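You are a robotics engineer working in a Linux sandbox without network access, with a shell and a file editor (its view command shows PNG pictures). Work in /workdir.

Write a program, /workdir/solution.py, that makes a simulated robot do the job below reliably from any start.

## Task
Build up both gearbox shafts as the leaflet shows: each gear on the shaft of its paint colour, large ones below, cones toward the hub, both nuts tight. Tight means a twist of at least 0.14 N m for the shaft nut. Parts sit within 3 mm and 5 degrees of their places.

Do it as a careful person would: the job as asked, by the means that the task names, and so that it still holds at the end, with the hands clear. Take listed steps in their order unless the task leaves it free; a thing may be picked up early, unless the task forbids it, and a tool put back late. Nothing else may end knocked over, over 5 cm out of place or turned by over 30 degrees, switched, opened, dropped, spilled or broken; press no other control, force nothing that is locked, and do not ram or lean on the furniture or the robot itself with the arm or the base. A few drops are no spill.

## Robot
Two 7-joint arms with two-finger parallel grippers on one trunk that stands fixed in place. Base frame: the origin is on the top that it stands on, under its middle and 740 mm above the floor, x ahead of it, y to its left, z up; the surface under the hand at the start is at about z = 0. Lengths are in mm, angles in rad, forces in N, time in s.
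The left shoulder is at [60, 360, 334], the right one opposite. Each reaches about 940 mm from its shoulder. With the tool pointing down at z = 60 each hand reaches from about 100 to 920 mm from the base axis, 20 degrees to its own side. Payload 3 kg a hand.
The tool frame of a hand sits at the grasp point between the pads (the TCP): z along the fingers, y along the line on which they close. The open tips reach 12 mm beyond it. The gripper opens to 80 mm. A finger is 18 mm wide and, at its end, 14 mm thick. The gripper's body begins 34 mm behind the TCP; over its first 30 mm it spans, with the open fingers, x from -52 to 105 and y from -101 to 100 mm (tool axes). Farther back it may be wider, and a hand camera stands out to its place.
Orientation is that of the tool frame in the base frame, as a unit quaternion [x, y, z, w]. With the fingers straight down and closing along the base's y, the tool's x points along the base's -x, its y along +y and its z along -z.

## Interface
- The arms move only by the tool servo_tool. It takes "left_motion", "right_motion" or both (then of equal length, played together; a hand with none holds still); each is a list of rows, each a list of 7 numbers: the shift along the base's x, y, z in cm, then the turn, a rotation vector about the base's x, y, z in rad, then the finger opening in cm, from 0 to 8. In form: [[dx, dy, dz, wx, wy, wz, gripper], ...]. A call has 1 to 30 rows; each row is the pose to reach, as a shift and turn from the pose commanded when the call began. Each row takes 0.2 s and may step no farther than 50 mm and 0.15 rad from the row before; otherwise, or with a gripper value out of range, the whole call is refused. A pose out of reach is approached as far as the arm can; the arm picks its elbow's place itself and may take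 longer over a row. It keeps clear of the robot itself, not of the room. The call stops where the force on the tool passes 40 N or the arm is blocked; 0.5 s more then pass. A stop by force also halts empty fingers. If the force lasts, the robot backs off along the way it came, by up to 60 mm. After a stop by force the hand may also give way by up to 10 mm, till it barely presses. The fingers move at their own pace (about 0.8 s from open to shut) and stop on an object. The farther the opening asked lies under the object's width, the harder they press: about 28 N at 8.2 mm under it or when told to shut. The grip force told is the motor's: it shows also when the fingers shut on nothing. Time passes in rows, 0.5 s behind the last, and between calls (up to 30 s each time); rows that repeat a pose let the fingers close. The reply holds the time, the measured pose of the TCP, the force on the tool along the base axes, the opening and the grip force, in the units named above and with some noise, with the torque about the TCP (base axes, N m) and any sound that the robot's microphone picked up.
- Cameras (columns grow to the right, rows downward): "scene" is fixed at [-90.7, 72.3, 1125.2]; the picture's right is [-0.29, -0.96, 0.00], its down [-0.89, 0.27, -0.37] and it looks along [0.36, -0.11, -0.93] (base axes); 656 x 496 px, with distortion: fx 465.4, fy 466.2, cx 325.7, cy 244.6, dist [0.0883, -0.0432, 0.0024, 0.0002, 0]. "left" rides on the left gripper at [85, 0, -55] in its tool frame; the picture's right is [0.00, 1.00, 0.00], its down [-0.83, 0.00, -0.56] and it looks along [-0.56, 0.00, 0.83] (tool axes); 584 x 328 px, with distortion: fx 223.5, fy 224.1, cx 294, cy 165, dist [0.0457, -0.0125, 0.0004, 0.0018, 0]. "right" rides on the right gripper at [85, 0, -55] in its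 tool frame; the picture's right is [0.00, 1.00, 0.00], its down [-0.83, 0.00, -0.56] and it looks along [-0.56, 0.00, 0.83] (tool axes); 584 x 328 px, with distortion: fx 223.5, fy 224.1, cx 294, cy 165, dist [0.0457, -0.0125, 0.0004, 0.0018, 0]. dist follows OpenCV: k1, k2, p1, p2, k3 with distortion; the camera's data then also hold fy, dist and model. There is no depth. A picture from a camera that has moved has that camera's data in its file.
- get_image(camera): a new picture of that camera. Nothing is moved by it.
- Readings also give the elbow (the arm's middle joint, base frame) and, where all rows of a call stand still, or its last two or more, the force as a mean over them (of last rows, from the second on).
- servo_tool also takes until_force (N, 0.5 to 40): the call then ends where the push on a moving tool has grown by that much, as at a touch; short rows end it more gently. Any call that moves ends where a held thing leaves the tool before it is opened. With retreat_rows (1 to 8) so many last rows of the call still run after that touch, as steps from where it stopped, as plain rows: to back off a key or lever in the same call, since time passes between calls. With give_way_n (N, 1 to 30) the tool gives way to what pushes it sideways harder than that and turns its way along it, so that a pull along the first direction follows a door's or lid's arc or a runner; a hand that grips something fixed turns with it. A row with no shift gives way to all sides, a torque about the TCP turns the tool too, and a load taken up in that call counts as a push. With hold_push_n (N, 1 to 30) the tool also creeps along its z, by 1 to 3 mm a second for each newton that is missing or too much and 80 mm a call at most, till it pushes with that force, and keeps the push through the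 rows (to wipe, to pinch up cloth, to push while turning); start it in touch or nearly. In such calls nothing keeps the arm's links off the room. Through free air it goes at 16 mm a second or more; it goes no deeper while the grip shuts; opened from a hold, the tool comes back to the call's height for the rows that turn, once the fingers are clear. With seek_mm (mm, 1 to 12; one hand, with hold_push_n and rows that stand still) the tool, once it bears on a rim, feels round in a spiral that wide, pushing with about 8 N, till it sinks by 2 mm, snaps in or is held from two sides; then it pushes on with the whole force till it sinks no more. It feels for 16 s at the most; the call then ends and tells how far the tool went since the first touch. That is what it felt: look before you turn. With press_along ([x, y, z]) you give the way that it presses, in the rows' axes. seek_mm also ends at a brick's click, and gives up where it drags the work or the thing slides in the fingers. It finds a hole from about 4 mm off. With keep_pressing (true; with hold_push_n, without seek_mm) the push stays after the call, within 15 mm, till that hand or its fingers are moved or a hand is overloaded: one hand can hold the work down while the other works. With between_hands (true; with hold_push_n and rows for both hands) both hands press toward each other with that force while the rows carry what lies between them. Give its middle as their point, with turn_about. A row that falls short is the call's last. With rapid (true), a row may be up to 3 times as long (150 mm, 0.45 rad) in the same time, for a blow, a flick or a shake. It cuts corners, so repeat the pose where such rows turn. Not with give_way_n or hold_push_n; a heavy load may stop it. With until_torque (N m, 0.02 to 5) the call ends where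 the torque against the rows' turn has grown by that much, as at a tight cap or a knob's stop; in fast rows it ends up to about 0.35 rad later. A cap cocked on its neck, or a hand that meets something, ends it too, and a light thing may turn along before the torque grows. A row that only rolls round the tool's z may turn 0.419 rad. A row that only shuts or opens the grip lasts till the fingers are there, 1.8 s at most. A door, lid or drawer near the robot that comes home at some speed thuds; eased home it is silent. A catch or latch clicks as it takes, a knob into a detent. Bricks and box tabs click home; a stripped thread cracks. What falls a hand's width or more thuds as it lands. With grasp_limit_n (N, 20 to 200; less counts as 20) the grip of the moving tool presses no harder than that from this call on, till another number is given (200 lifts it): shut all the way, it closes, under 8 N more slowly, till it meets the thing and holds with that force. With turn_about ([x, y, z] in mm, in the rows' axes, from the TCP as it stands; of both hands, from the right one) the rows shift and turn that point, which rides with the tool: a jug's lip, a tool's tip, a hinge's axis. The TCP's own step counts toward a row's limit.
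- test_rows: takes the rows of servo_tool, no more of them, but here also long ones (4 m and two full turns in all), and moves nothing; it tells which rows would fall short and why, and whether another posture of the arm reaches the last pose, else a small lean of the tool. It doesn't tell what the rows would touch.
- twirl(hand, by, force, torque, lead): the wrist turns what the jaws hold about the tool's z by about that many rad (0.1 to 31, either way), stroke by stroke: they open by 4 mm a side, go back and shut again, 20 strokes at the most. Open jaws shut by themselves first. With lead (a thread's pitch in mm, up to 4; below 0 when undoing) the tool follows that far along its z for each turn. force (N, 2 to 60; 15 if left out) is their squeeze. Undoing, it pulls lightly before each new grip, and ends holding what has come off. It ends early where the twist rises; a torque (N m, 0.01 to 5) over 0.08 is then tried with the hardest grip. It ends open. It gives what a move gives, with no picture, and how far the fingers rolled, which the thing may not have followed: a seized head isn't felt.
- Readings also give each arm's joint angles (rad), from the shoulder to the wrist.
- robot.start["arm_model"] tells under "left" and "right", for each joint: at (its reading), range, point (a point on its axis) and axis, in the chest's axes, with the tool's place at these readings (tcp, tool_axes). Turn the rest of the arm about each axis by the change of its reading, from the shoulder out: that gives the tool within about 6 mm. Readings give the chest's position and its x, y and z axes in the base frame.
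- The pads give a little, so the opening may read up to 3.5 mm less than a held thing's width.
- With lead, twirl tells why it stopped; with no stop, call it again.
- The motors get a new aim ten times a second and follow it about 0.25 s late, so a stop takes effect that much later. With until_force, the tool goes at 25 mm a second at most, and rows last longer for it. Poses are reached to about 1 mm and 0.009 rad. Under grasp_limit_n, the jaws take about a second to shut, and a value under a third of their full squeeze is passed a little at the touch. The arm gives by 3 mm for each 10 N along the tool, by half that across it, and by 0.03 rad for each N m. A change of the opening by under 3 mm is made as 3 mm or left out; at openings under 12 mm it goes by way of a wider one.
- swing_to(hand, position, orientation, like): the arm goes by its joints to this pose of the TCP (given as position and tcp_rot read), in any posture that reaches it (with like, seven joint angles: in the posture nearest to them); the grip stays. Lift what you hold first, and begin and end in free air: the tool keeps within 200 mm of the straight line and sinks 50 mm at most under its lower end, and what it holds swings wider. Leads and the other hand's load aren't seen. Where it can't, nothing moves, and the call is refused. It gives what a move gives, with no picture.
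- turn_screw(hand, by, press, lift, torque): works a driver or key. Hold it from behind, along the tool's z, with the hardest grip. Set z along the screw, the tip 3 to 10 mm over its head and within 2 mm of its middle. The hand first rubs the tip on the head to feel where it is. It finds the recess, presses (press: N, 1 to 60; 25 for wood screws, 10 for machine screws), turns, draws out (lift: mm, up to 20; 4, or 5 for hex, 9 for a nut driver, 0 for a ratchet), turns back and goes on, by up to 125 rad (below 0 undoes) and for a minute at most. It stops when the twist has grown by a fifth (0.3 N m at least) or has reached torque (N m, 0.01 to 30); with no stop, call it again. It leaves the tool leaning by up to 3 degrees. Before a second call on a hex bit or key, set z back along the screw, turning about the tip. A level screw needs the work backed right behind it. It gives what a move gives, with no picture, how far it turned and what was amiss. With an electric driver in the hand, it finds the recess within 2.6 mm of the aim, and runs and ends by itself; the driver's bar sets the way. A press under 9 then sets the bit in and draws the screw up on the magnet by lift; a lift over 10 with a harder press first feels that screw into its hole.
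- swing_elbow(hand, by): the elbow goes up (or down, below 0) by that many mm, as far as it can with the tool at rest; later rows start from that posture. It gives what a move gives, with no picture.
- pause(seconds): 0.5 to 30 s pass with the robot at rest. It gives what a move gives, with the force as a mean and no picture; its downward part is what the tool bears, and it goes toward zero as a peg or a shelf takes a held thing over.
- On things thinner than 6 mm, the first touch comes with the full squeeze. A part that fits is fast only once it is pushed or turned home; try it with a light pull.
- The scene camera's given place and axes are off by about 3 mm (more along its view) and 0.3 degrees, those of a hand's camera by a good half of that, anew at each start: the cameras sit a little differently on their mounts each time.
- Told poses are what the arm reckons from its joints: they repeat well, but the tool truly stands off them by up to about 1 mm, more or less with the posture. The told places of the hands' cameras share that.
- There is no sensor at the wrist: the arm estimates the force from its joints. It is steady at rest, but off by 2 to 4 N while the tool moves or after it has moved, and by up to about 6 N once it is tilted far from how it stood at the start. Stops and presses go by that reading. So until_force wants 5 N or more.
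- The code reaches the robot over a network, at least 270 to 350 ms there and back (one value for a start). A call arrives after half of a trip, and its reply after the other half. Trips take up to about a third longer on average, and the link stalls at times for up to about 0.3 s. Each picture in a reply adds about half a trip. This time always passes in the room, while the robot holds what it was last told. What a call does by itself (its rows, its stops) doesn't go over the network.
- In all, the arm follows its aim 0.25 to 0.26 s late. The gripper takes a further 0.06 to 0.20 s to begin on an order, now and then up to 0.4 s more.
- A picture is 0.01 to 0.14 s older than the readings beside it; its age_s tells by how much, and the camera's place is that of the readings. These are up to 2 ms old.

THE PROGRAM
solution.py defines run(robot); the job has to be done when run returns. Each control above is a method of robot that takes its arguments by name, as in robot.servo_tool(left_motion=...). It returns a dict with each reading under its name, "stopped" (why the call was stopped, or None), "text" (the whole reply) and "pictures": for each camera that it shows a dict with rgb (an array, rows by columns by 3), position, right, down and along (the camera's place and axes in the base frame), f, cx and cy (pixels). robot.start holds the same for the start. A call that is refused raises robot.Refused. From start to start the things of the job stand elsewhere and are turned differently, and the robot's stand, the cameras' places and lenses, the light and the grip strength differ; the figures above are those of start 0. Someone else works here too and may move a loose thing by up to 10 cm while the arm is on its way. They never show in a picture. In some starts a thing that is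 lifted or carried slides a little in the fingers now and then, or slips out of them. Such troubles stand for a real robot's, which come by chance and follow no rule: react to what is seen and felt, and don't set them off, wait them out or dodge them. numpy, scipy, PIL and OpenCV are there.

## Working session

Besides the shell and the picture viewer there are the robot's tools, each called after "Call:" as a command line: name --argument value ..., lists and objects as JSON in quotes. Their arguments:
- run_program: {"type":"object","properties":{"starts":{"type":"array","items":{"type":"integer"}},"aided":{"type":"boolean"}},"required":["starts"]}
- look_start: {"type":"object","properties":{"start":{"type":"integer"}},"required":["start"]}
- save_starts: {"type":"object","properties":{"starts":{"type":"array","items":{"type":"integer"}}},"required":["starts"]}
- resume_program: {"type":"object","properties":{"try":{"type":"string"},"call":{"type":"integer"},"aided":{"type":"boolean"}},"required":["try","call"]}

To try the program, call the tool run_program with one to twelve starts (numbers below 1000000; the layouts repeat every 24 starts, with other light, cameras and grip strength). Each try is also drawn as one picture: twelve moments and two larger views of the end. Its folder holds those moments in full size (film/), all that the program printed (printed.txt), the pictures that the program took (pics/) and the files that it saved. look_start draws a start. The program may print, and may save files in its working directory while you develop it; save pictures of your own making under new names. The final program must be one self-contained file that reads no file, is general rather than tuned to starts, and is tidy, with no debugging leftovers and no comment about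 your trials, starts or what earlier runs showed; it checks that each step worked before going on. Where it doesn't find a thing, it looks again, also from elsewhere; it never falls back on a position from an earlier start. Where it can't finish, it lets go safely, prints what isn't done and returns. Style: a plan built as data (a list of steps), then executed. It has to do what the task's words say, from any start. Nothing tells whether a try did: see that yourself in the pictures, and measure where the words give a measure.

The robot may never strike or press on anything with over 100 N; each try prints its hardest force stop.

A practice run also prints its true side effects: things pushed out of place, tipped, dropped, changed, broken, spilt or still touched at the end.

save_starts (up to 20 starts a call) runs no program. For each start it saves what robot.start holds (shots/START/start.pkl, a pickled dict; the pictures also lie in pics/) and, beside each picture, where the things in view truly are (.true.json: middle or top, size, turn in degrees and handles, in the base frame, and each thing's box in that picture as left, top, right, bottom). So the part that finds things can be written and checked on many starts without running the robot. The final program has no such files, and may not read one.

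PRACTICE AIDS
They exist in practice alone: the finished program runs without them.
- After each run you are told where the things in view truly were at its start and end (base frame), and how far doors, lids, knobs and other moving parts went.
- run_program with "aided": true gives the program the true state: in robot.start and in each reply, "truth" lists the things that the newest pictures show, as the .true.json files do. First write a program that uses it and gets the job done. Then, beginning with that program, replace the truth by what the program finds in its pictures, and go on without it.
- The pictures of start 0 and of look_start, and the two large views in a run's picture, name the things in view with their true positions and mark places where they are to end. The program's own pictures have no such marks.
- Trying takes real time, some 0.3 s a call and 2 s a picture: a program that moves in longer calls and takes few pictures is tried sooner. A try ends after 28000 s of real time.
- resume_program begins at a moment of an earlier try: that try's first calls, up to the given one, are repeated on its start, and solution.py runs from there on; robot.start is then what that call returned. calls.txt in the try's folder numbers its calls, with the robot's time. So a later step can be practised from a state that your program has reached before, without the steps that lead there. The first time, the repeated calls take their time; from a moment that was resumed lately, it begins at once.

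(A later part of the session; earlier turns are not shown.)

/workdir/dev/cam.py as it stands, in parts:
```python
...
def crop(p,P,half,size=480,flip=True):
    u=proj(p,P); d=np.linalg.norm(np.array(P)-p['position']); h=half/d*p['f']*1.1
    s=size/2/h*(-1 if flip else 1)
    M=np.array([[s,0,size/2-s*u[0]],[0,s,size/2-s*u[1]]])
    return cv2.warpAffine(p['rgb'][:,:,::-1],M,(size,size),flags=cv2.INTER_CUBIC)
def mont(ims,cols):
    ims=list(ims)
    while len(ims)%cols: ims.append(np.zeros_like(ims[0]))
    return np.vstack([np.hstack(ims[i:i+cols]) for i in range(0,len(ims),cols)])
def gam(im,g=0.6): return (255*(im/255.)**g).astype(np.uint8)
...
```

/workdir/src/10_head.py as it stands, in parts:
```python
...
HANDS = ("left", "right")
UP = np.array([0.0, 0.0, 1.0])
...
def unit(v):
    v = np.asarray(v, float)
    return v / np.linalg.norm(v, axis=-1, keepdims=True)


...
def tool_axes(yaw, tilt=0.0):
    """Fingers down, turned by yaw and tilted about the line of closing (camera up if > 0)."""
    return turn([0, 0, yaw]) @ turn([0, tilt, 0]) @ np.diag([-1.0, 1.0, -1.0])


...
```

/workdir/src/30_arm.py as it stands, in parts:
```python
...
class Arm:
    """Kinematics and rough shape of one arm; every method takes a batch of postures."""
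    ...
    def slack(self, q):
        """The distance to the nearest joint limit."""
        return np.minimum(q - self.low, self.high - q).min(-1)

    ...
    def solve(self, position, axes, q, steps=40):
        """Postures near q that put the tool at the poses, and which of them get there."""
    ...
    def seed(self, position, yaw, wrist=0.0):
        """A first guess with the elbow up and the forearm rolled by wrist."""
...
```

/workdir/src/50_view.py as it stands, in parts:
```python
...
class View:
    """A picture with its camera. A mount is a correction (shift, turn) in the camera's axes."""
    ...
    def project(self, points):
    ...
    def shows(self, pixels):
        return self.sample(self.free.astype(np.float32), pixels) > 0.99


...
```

View /workdir/start0/pics/000_scene.png

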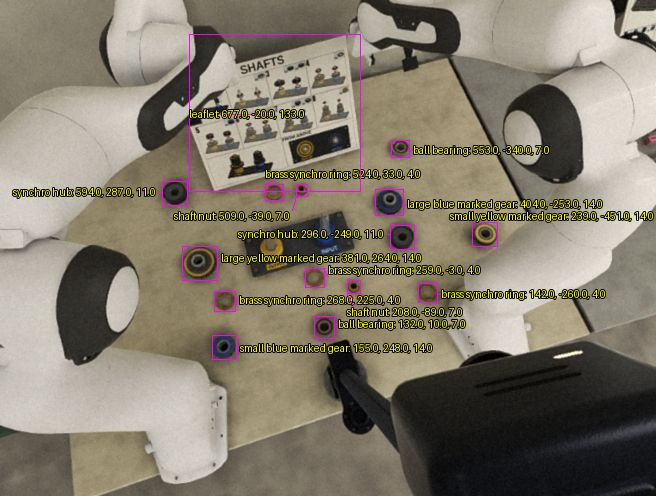

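```bash
cd /workdir; cat dev/v.py dev/v2.py dev/ortho.py dev/geo.py dev/cam.py; ls runs | tail -40; ls runs/025_start50; python dev/v.py runs/025_start50/survey_*.pkl
```

```text
import sys; sys.path.insert(0,'dev')
from cam import *
fs=sys.argv[2:]; cols=int(sys.argv[1])
ims=[]
for f in fs:
    p=pickle.load(open(f,'rb')); im=gam(cv2.resize(p['rgb'][::-1,::-1,::-1],None,fx=1.5,fy=1.5,interpolation=cv2.INTER_CUBIC),0.75)
    cv2.putText(im,f.split('/')[-1],(5,20),0,0.6,(0,255,255),2); ims.append(im)
cv2.imwrite('dev/a.png',mont(ims,cols))
import sys; sys.path.insert(0,'dev')
from cam import *
def near_tcp(p,h):
    r=p['reading']; T=np.array(r[h+'_position']); t=min(p['truth'],key=lambda t:np.linalg.norm(np.array(t['centre'])-T)); return t
ims=[]
for f,h in (('019_start0/hover_13','right'),('019_start0/over_12','right'),('019_start0/after_12','right'),('019_start0/hover_12','left'),('019_start0/over_11','left'),('019_start0/over_10','left'),('019_start0/after_10','left'),
   ('022_start0/hover_14','right'),('022_start0/held_13','right'),('022_start0/over_13','right'),('022_start0/hover_13','left'),('022_start0/held_12','left'),('022_start0/nut_over','left'),('023_start0/n1','left'),('023_start0/n5','left')):
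    p=pickle.load(open(f'runs/{f}.pkl','rb')); t=near_tcp(p,h); ims.append(gam(crop(p,t['centre'],42,380),0.75))
cv2.imwrite('dev/a.png',mont(ims,5))
import sys; sys.path.insert(0,'dev')
from geo import *
def views(run):
    return [LV(f,f.split('_')[-2]) for f in sorted(glob.glob(f'{run}/survey_*_*.pkl'))]
def ortho(vs,z=0,step=2.5):
    X,Y=np.meshgrid(np.arange(800,-60,-step),np.arange(850,-850,-step),indexing='ij'); P=np.stack([X,Y,X*0+z],-1)
    best=np.full(X.shape,1e9); out=np.zeros(X.shape+(3,),np.float32)
    for v in vs:
        u=v.project(P); d=np.linalg.norm(P-v.centre,axis=-1); ok=v.shows(u)&(d<best)&(((P-v.centre)@v.axes)[...,2]>10)
        out[ok]=v.sample(v.rgb,u)[ok]; best[ok]=d[ok]
    return out.astype(np.uint8)[:,:,::-1]
if __name__=='__main__':
    cv2.imwrite('dev/a.png',mont([ortho(views(r)) for r in sorted(glob.glob('runs/025_*'))],3))
import sys; sys.path.insert(0,'dev')
from cam import *
for f in ('src/10_head.py','src/50_view.py'): exec(open(f).read())
from types import SimpleNamespace as NS
np.set_printoptions(precision=2,suppress=True,linewidth=170)
I=np.eye(3)
def draw(v,shape,place,axes=I,half=45,size=500,zc=None):
    pts,_=outline(shape,place,axes,v.centre); P=place+pts@axes.T; c=P.mean(0) if zc is None else place+zc*axes[:,2]
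    u=v.project(c); d=np.linalg.norm(c-v.centre); h=half/d*v.picture['f']*1.1; s=-size/2/h
    M=np.array([[s,0,size/2-s*u[0]],[0,s,size/2-s*u[1]]])
    im=gam(cv2.warpAffine((v.rgb*(0.6+0.4*v.free[:,:,None])).astype(np.uint8)[:,:,::-1].copy(),M,(size,size),flags=cv2.INTER_CUBIC),0.7)
    for q in v.project(P): cv2.circle(im,tuple(np.round((M@[*q,1])*8).astype(int).tolist()),10,(255,0,255),-1,cv2.LINE_AA,3)
    return im
def measure(groups,rims,walls,solids,mount_spread=(2,2,2,.003,.003,.003),mount0=None,searches=(5,3,2,1.5,1.5)):
    """groups: list of (view, place index); free: mount, places, each rim r,z"""
    views,idx,places=groups
    rims=np.array(rims,float); walls=np.array(walls,float).reshape(-1,3); n=len(places); mount0=np.zeros(6) if mount0 is None else mount0
    x=np.hstack([mount0,np.ravel(places),rims.ravel(),walls[:,0]]); x0=x.copy()
    sp=np.hstack([mount_spread,[5]*(2*n),[3]*rims.size,[3]*len(walls)])
    def un(x): return x[:6],x[6:6+2*n].reshape(-1,2),x[6+2*n:6+2*n+rims.size].reshape(-1,2),x[6+2*n+rims.size:]
    for search in searches:
        m,pl,rr,ww=un(x); E=[]
        for v,i in zip(views,idx):
            v.set_mount(m)
            for k in range(len(rr)): E.append((v,i,0,k,find_edges(v,NS(rims=[rr[k]],walls=[],solids=solids),np.append(pl[i],0),I,search)))
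            for k in range(len(ww)): E.append((v,i,1,k,find_edges(v,NS(rims=[],walls=[(ww[k],*walls[k,1:])],solids=solids),np.append(pl[i],0),I,search)))
        def res(x,rep=False):
            m,pl,rr,ww=un(x); out=[]; st={}
            for v in views: v.set_mount(m)
            for v,i,t,k,e in E:
                p=e.points.copy(); p[:,:2]=unit(p[:,:2])*(ww[k] if t else rr[k,0])
                if not t: p[:,2]=rr[k,1]
                d=((v.project(p+np.append(pl[i],0))-e.pixels)*e.normals).sum(1)
                out.append(e.weights*np.sign(d)*np.sqrt(np.log1p((3*d/search)**2))); st.setdefault((t,k),[]).append((len(d),e.expected,(abs(d)<0.5).sum(),e.weights.sum()))
            if rep: return {k:np.sum(v,0).round() for k,v in st.items()}
            return np.hstack(out+[(x-x0)/sp])
        x=least_squares(res,x,x_scale=sp,max_nfev=15).x
    m,pl,rr,ww=un(x); st=res(x,True)
    print('mount',m[:3],m[3:]*1000,'places',pl.ravel())
    for k in range(len(rr)): print('  rim',rims[k],'->',rr[k],st[0,k])
    for k in range(len(ww)): print('  wall',walls[k],'->',ww[k].round(2),st[1,k])
    return m,pl,NS(rims=rr,walls=[(w,*z[1:]) for w,z in zip(ww,walls)],solids=solids)
def LV(path,hand=None):
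    p=pickle.load(open(path,'rb')); tool=None
    if hand and 'reading' in p:
        r=p['reading']; tool=(np.array(r[hand+'_position']),Rotation.from_quat(r[hand+'_tcp_rot']).as_matrix(),r[hand+'_grip_width'])
    return View(p,tool=tool)
import pickle,numpy as np,cv2,glob
def proj(p,P):
    d=np.asarray(P,float)-p['position']; z=d@p['along']; x=d@p['right']/z; y=d@p['down']/z
    k1,k2,p1,p2,k3=p['dist']; r2=x*x+y*y; g=1+k1*r2+k2*r2*r2
    return np.stack([(x*g+2*p1*x*y+p2*(r2+2*x*x))*p['f']+p['cx'],(y*g+p1*(r2+2*y*y)+2*p2*x*y)*p['fy']+p['cy']],-1)
def crop(p,P,half,size=480,flip=True):
    u=proj(p,P); d=np.linalg.norm(np.array(P)-p['position']); h=half/d*p['f']*1.1
    s=size/2/h*(-1 if flip else 1)
    M=np.array([[s,0,size/2-s*u[0]],[0,s,size/2-s*u[1]]])
    return cv2.warpAffine(p['rgb'][:,:,::-1],M,(size,size),flags=cv2.INTER_CUBIC)
def mont(ims,cols):
    ims=list(ims)
    while len(ims)%cols: ims.append(np.zeros_like(ims[0]))
    return np.vstack([np.hstack(ims[i:i+cols]) for i in range(0,len(ims),cols)])
def gam(im,g=0.6): return (255*(im/255.)**g).astype(np.uint8)
def ray(p,uv):
    K=np.array([[p['f'],0,p['cx']],[0,p['fy'],p['cy']],[0,0,1]])
    x,y=cv2.undistortPoints(np.array([[uv]],float),K,np.array(p['dist']))[0,0]
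    d=p['along']+x*p['right']+y*p['down']; return d/np.linalg.norm(d)
def tri(obs):
    A=np.zeros((3,3));b=np.zeros(3)
    for p,uv in obs:
        d=ray(p,uv); M=np.eye(3)-np.outer(d,d); A+=M;b+=M@p['position']
    X=np.linalg.solve(A,b); return X.round(1),[round(float(np.linalg.norm(proj(p,X)-uv)),1) for p,uv in obs]
def S(s,c='scene'): return pickle.load(open(f'shots/{s}/start.pkl','rb'))['pictures'][c]
002_start1
004_start0
005_start0
006_start25
007_start0
008_start0
009_start0
010_start0
011_start0
012_start0
013_start0
014_start0
015_start0
016_start0
017_start0
018_start0
019_start0
020_start0
021_start0
022_start0
023_start0
024_start0
025_start50
025_start51
025_start52
025_start55
025_start56
025_start57
025_start62
025_start64
025_start67
025_start68
025_start69
025_start70
calls.txt
film
film.png
pics
printed.txt
solution.py
survey_left_-10.pkl
survey_left_-55.pkl
survey_left_35.pkl
survey_right_-10.pkl
survey_right_-55.pkl
survey_right_35.pklTraceback (most recent call last):
  File "/workdir/dev/v.py", line 3, in <module>
    fs=sys.argv[2:]; cols=int(sys.argv[1])
                          ~~~^^^^^^^^^^^^^
ValueError: invalid literal for int() with base 10: 'runs/025_start50/survey_left_-10.pkl'
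```

```bash
cd /workdir; python dev/v.py 2 runs/025_start50/survey_*.pkl; cat runs/025_start50/calls.txt | head -40
```

```text
1 2.7 s swing_to
2 3.0 s get_image
3 5.6 s swing_to
4 5.9 s get_image
5 9.1 s swing_to
6 9.4 s get_image
7 11.8 s swing_to
8 12.1 s get_image
9 15.6 s swing_to
10 18.7 s swing_to
11 21.0 s swing_to
12 21.3 s get_image
13 23.7 s swing_to
14 24.0 s get_image
15 27.2 s swing_to
16 30.0 s swing_to
```

View /workdir/dev/a.png

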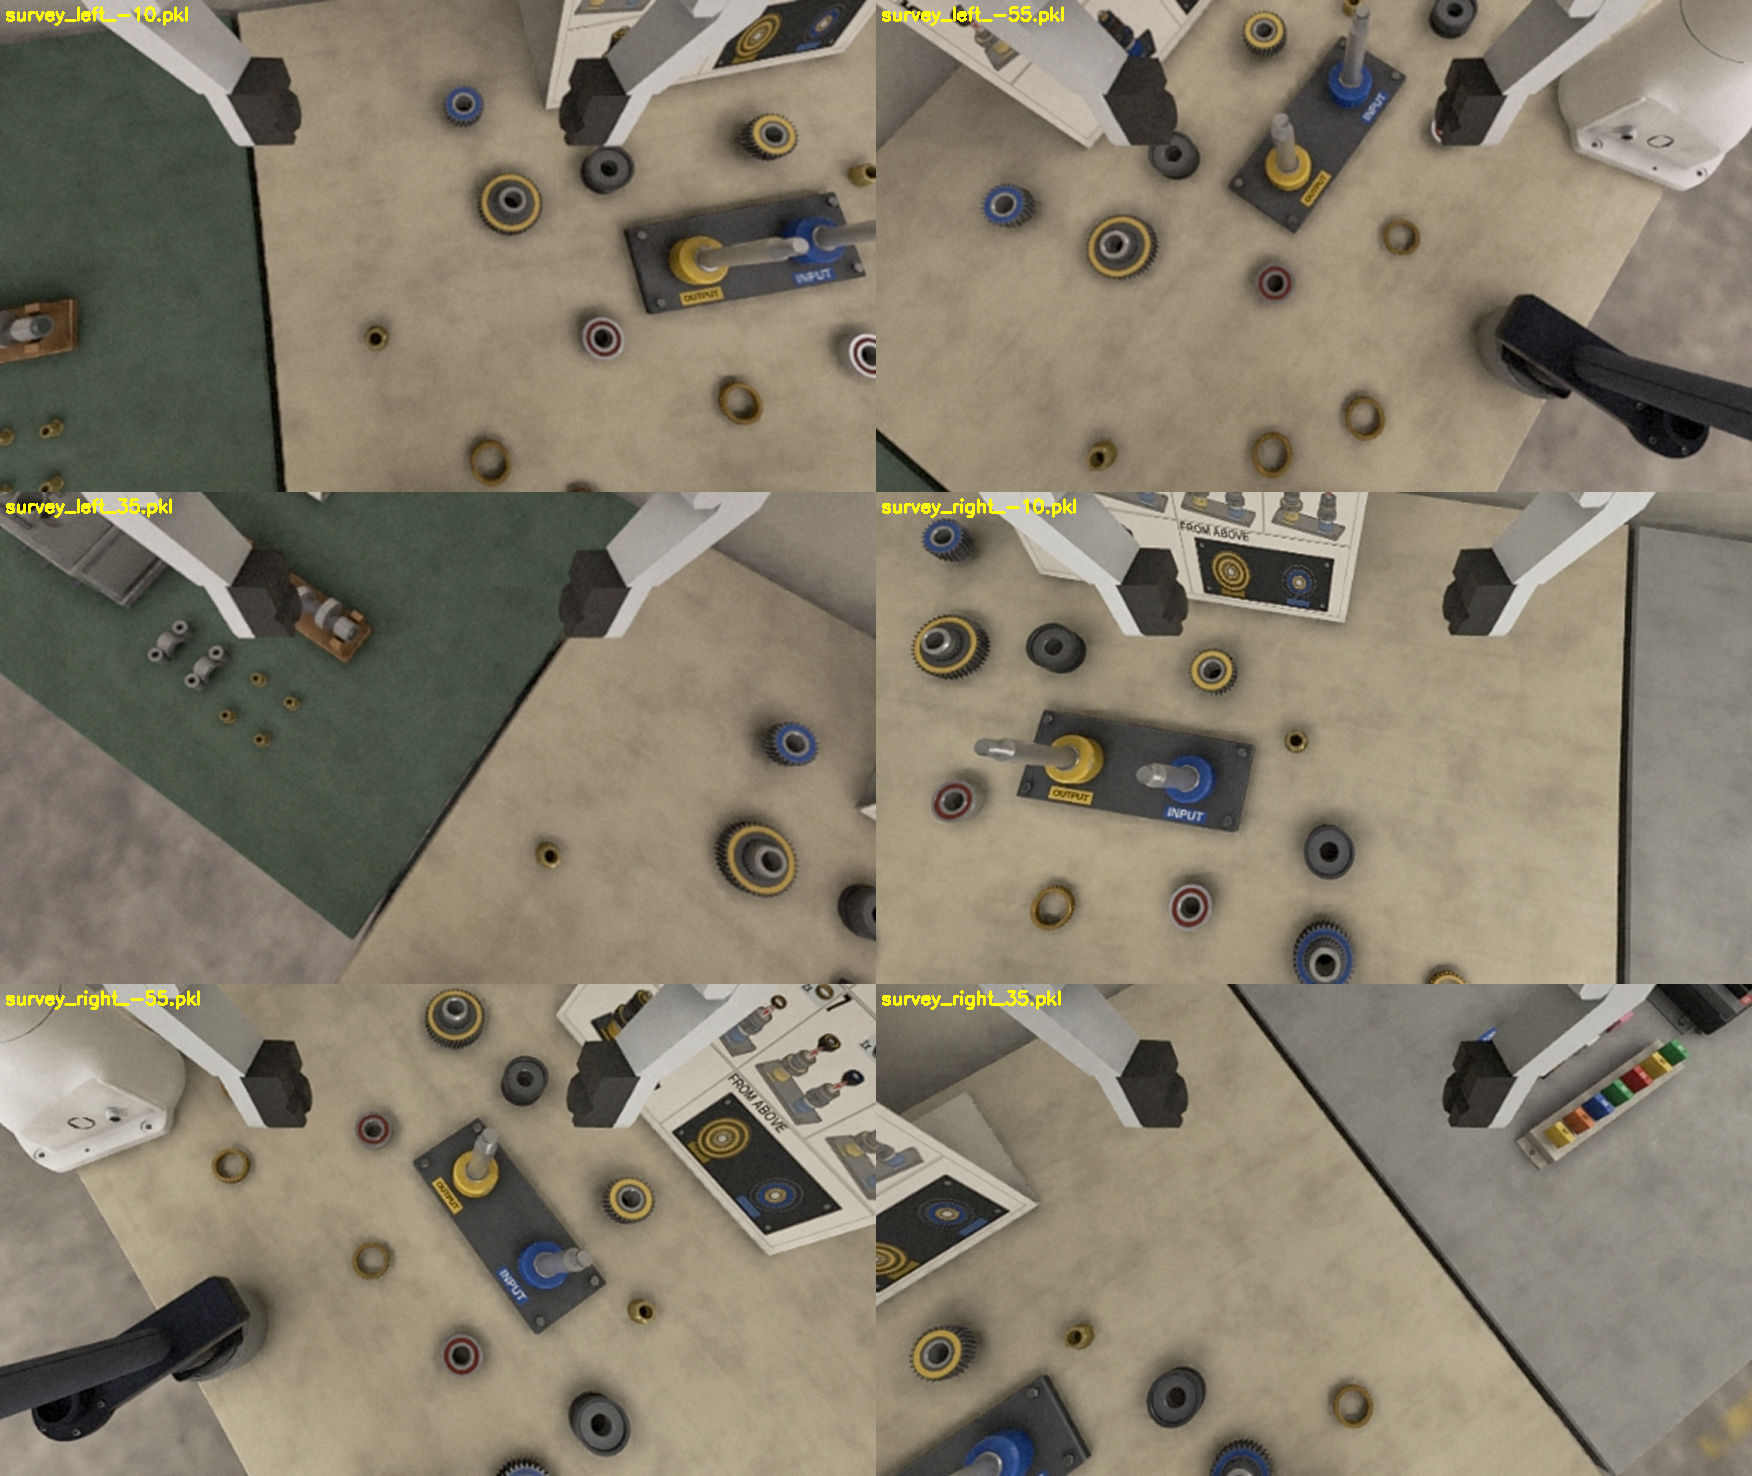

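```bash
cd /workdir; python dev/ortho.py; python - <<'E'
import json,numpy as np
L=json.load(open('dev/layouts.json'))
P=np.array([t['centre'][:2] for k,v in L.items() for t in v if t['name']!='leaflet'])
print(P.min(0),P.max(0),len(P))
import cv2
im=np.full((900,1700,3),255,np.uint8)
for x,y in P: cv2.circle(im,(int(850-y),int(800-x)),5,(0,0,255),-1)
for y in (360,-360): cv2.circle(im,(int(850-y),800-60),70,(0,0,0),2)
cv2.imwrite('dev/b.png',cv2.resize(im,None,fx=0.5,fy=0.5,interpolation=cv2.INTER_AREA))
E
```

```text
[  74. -600.] [612. 616.] 331
```

View /workdir/dev/a.png

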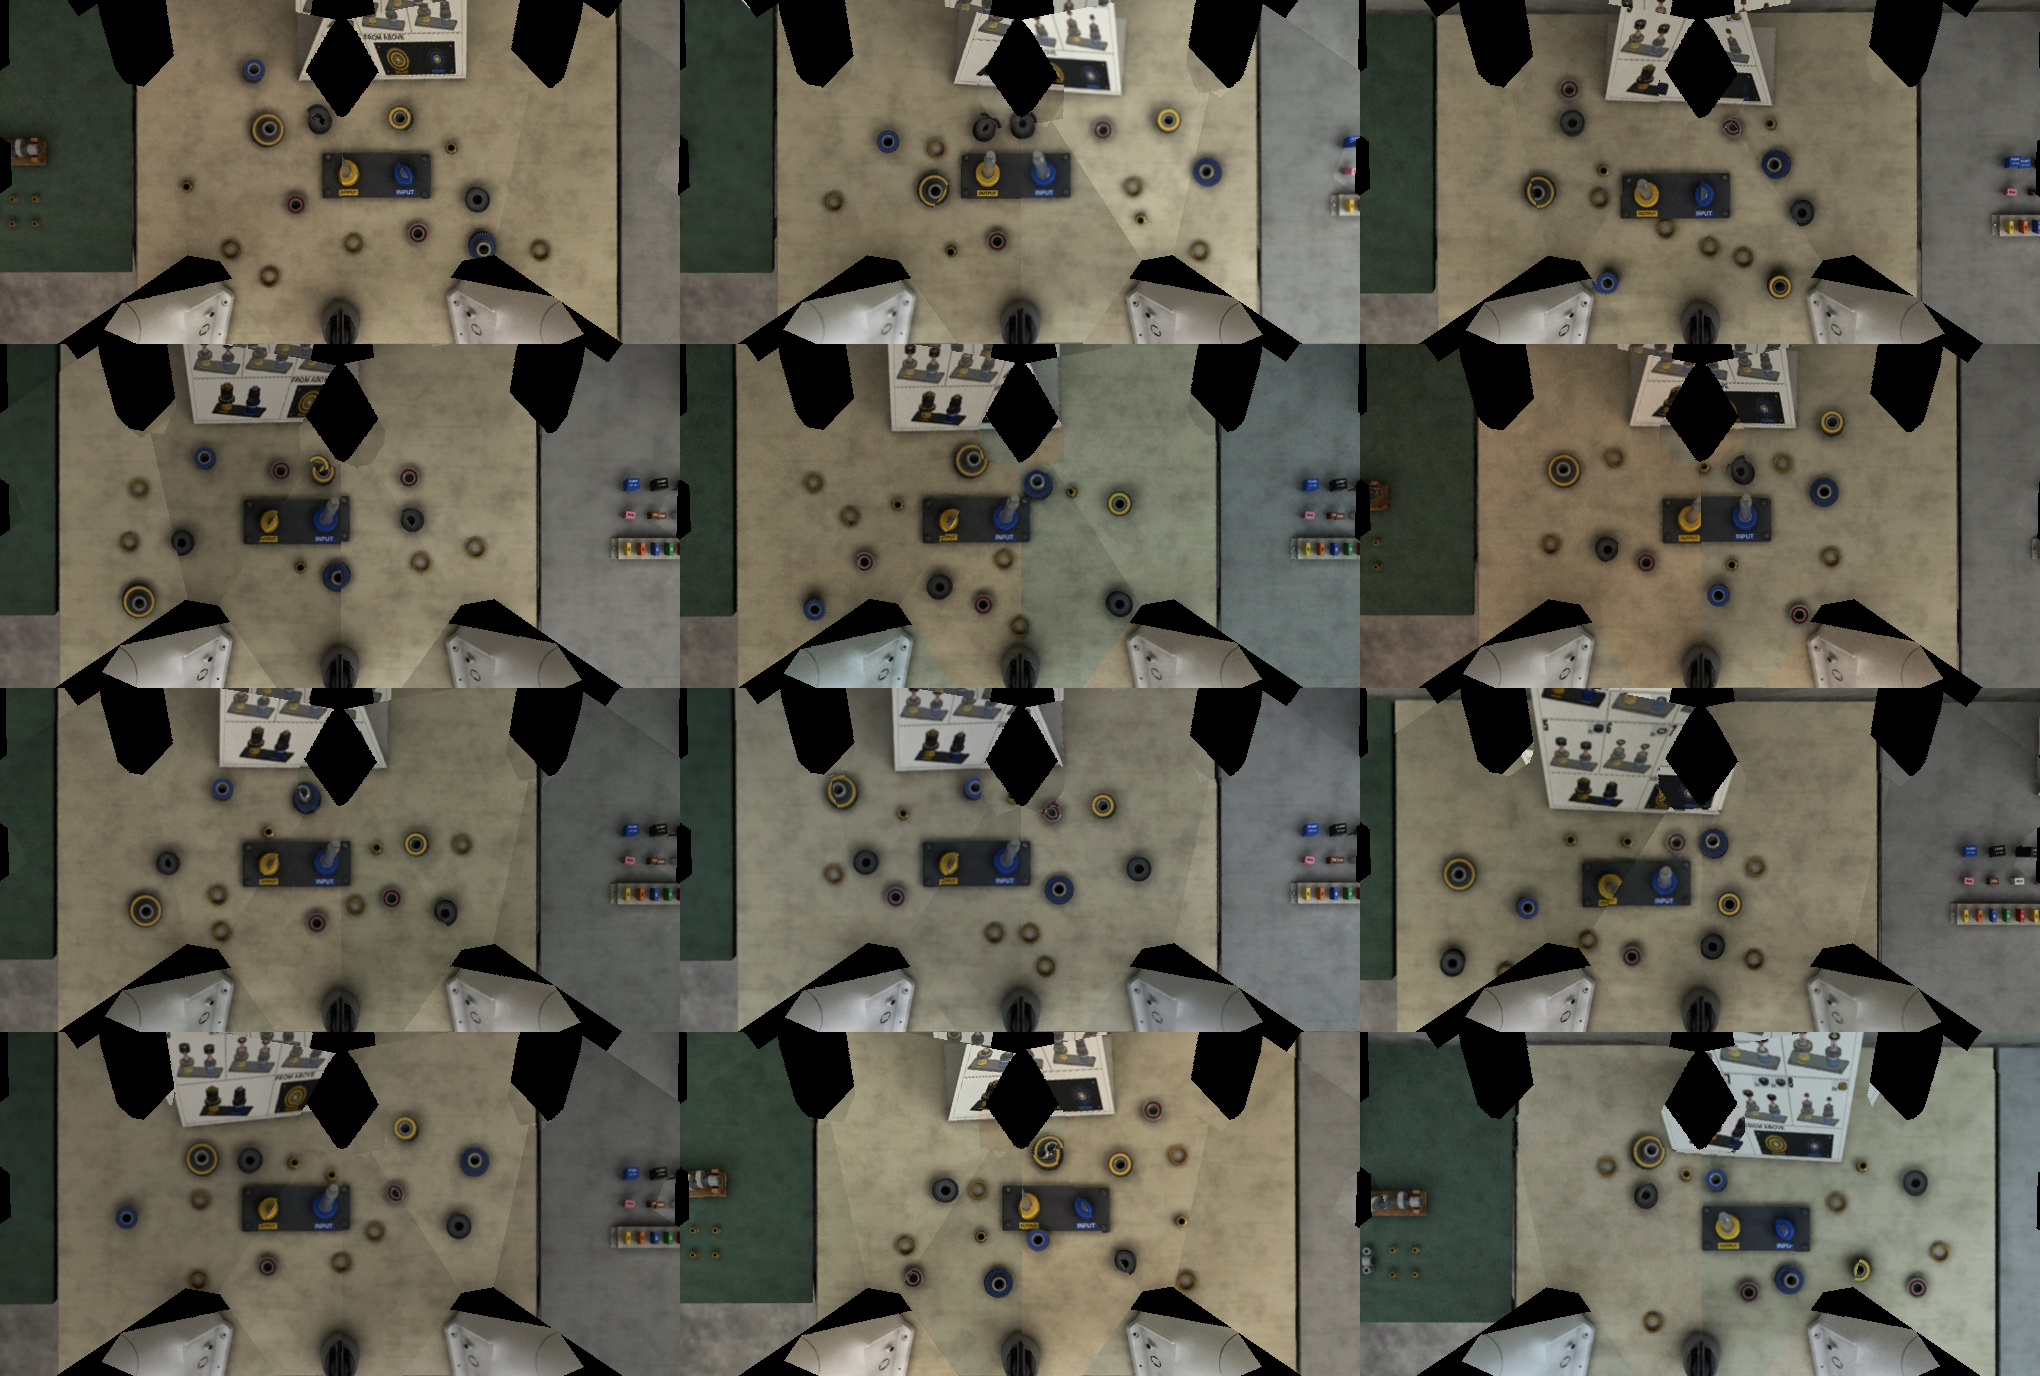

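View /workdir/dev/b.png

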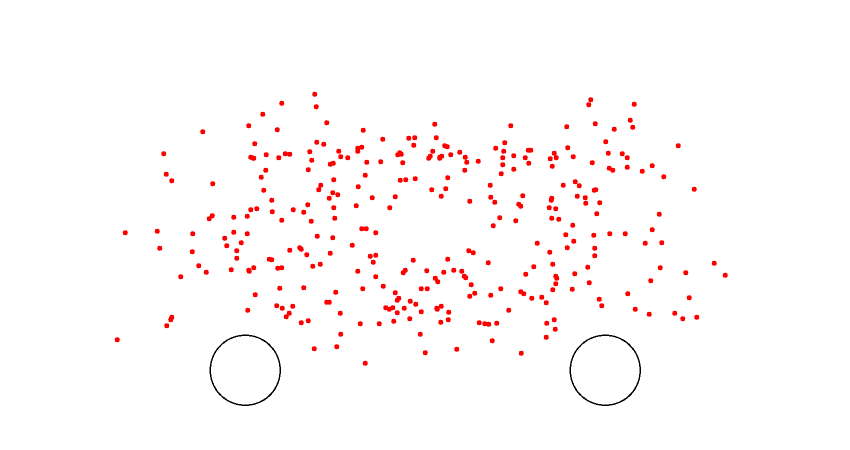

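```bash
cd /workdir; cat > dev/s1.py <<'E'
import sys; sys.path.insert(0,'dev')
from geo import *
for f in ('dev/consts_tmp.py','src/30_arm.py','src/40_motion.py'): exec(open(f).read())
st=pickle.load(open('shots/0/start.pkl','rb')); arms={h:Arm(st,h) for h in HANDS}
base=st['pictures']['left']
def cam(pos,R):
    p=dict(base); p['position']=pos+R@[85,0,-55]; p['right']=R@[0,1,0]; p['down']=R@unit([-.83,0,-.56]); p['along']=R@unit([-.56,0,.83])
    return View(p,tool=(pos,R,80))
X,Y=np.meshgrid(np.arange(760,0,-5.),np.arange(760,-760,-5.),indexing='ij'); P=np.stack([X,Y,X*0],-1)
def cover(V):
    n=np.zeros(X.shape)
    for h,a in arms.items():
        for az,r,tilt in V:
            yaw=a.side*np.radians(az); pos=a.foot+r*np.array([np.cos(yaw),np.sin(yaw),0])+350*UP; R=tool_axes(yaw,np.radians(tilt))
            q,ok=a.solve(pos,R,a.seed(pos,yaw))
            if h=='left': print(az,r,tilt,ok,q[0],a.slack(q))
            v=cam(pos,R); ok=v.shows(v.project(P))&(unit(v.centre-P)[...,2]>0.66)
            n+=cv2.erode(ok.astype(np.uint8),cv2.getStructuringElement(2,(17,17)))
    im=cv2.applyColorMap((n*50).clip(0,255).astype(np.uint8),cv2.COLORMAP_VIRIDIS); im[n==0]=0
    import json
    for k,v in json.load(open('dev/layouts.json')).items():
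        for t in v: cv2.circle(im,(int((760-t['centre'][1])/5),int((760-t['centre'][0])/5)),1,(0,0,255),-1)
    return cv2.resize(im,None,fx=2.5,fy=2.5,interpolation=0)
cv2.imwrite('dev/a.png',mont([cover(V) for V in (
 [(35,370,25),(-10,370,25),(-55,370,25)],
 [(50,330,35),(10,470,15),(-10,310,38),(-35,470,15),(-65,350,30)],
 [(45,330,35),(5,480,20),(-30,480,20),(-55,320,35)],
 [(45,330,35),(5,500,25),(-30,500,25),(-5,300,40),(-60,330,35)],
 )],2))
E
python dev/s1.py
```

```text
35 370 25 [ True] [-0.61 -0.27 -0.    2.27 -0.    1.58 -0.  ] [0.76]
-10 370 25 [ True] [ 0.17 -0.27 -0.    2.27 -0.    1.58 -0.  ] [0.76]
-55 370 25 [ True] [ 0.96 -0.27 -0.    2.27 -0.    1.58 -0.  ] [0.76]
50 330 35 [ True] [-0.87 -0.27 -0.    2.29 -0.    1.74 -0.  ] [0.75]
10 470 15 [ True] [-0.17 -0.09 -0.    2.08  0.    1.41 -0.  ] [0.95]
-10 310 38 [ True] [ 0.17 -0.3  -0.    2.32 -0.    1.78 -0.  ] [0.72]
-35 470 15 [ True] [ 0.61 -0.09 -0.    2.08  0.    1.41 -0.  ] [0.95]
-65 350 30 [ True] [ 1.13 -0.27 -0.    2.28 -0.    1.66 -0.  ] [0.76]
45 330 35 [ True] [-0.79 -0.27 -0.    2.29 -0.    1.74 -0.  ] [0.75]
5 480 20 [ True] [-0.09  0.   -0.    1.97 -0.    1.52 -0.  ] [1.06]
-30 480 20 [ True] [ 0.52  0.   -0.    1.97 -0.    1.52 -0.  ] [1.06]
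-55 320 35 [ True] [ 0.96 -0.3  -0.    2.32 -0.    1.74 -0.  ] [0.72]
45 330 35 [ True] [-0.79 -0.27 -0.    2.29 -0.    1.74 -0.  ] [0.75]
5 500 25 [ True] [-0.09  0.12 -0.    1.82  0.    1.64 -0.  ] [1.21]
-30 500 25 [ True] [ 0.52  0.12 -0.    1.82  0.    1.64 -0.  ] [1.21]
-5 300 40 [ True] [ 0.09 -0.3  -0.    2.33 -0.    1.81 -0.  ] [0.71]
-60 330 35 [ True] [ 1.05 -0.27 -0.    2.29 -0.    1.74 -0.  ] [0.75]
```

View /workdir/dev/a.png

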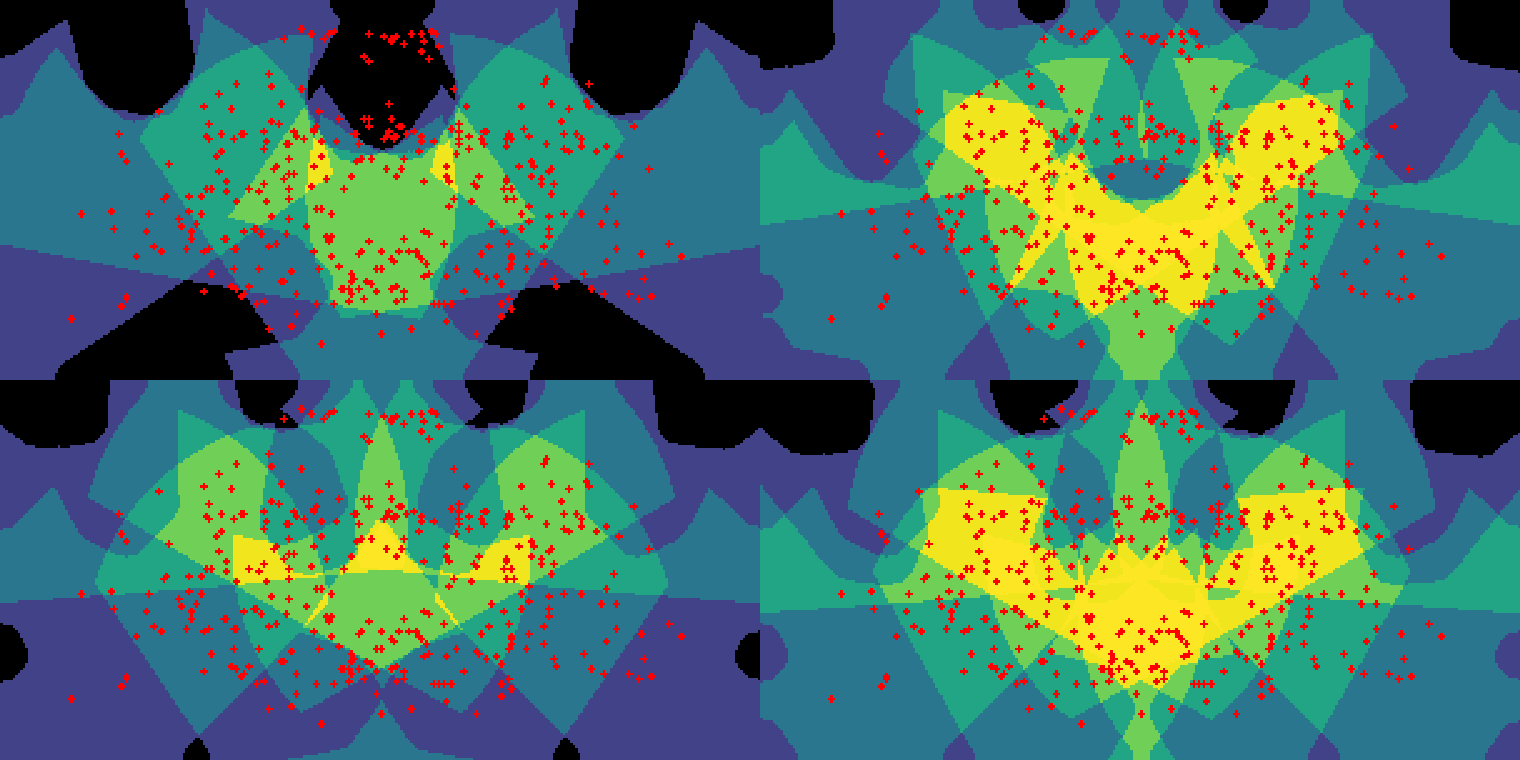

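```bash
cd /workdir; ls runs/005_start0 runs/009_start0 runs/011_start0 runs/01[2-9]_start0 runs/02[0-4]_start0 | tr '\n' ' '; python - <<'E'
import sys; sys.path.insert(0,'dev')
from cam import *
import json
L=json.load(open('dev/layouts.json'))['0']
ims=[]
for f in sorted(glob.glob('runs/005_start0/*.pkl')):
    p=pickle.load(open(f,'rb'))
    if 'position' not in p: print(f,p.keys()); continue
    t=min(L,key=lambda t:np.linalg.norm(np.array(t['centre'])-p['position']))
    im=gam(crop(p,t['centre'],50,330),0.75); cv2.putText(im,f.split('/')[-1],(5,20),0,0.5,(0,255,255),1); ims.append(im)
print(len(ims))
cv2.imwrite('dev/a.png',mont(ims[:24],6))
E
```

```text
runs/005_start0: LB_mid.pkl LB_mid.png LB_side.pkl LB_side.png LB_top.pkl LB_top.png LY_mid.pkl LY_mid.png LY_side.pkl LY_side.png LY_top.pkl LY_top.png SB_mid.pkl SB_mid.png SB_side.pkl SB_side.png SB_top.pkl SB_top.png SY_mid.pkl SY_mid.png SY_side.pkl SY_side.png SY_top.pkl SY_top.png brg_mid.pkl brg_mid.png brg_side.pkl brg_side.png brg_top.pkl brg_top.png calls.txt film film.png hub_mid.pkl hub_mid.png hub_side.pkl hub_side.png hub_top.pkl hub_top.png nut_mid.pkl nut_mid.png nut_side.pkl nut_side.png nut_top.pkl nut_top.png pics plate0.pkl plate0.png plate1.pkl plate1.png plate2.pkl plate2.png printed.txt ring_mid.pkl ring_mid.png ring_side.pkl ring_side.png ring_top.pkl ring_top.png solution.py  runs/009_start0: B0.pkl B1.pkl B2.pkl B3.pkl Y0.pkl Y1.pkl Y2.pkl Y3.pkl Y4.pkl brg_mid.pkl brg_side.pkl brg_top.pkl calls.txt film film.png pics printed.txt solution.py  runs/011_start0: after_12.pkl after_13.pkl calls.txt film film.png hover_13.pkl hover_14.pkl low_12.pkl low_13.pkl over_12.pkl over_13.pkl pics printed.txt solution.py  runs/012_start0: calls.txt film film.png pics printed.txt solution.py x.pkl  runs/013_start0: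 calls.txt film film.png pics printed.txt solution.py x.pkl  runs/014_start0: calls.txt film film.png p100.pkl p104.pkl p110.pkl p118.pkl p126.pkl p132.pkl p138.pkl p145.pkl p96.pkl pics printed.txt scene.pkl solution.py x.pkl  runs/015_start0: calls.txt film film.png printed.txt solution.py  runs/016_start0: after_13.pkl calls.txt film film.png hover_14.pkl low_13.pkl over_13.pkl pics printed.txt solution.py  runs/017_start0: calls.txt film film.png p46.pkl p60.pkl p90.pkl pics printed.txt s0.pkl s1.pkl solution.py t0.pkl t1.pkl  runs/018_start0: after_13.pkl calls.txt film film.png hover_13.pkl hover_14.pkl low_13.pkl over_13.pkl pics printed.txt solution.py  runs/019_start0: after_10.pkl after_11.pkl after_12.pkl calls.txt film film.png hover_11.pkl hover_12.pkl hover_13.pkl low_10.pkl low_11.pkl low_12.pkl over_10.pkl over_11.pkl over_12.pkl pics printed.txt solution.py  runs/020_start0: calls.txt film film.png hover_14.pkl pics printed.txt solution.py  runs/021_start0: after_13.pkl calls.txt film film.png hover_13.pkl hover_14.pkl low_13.pkl over_13.pkl pics printed.txt solution.py  runs/022_start0: after_13.pkl calls.txt film film.png held_12.pkl held_13.pkl hover_13.pkl hover_14.pkl low_13.pkl nut_over.pkl over_13.pkl pics printed.txt solution.py  runs/023_start0: calls.txt film film.png n0.pkl n1.pkl n2.pkl n3.pkl n4.pkl n5.pkl pics printed.txt solution.py  runs/024_start0: calls.txt film film.png pics printed.txt solution.py x.pkl 27
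```

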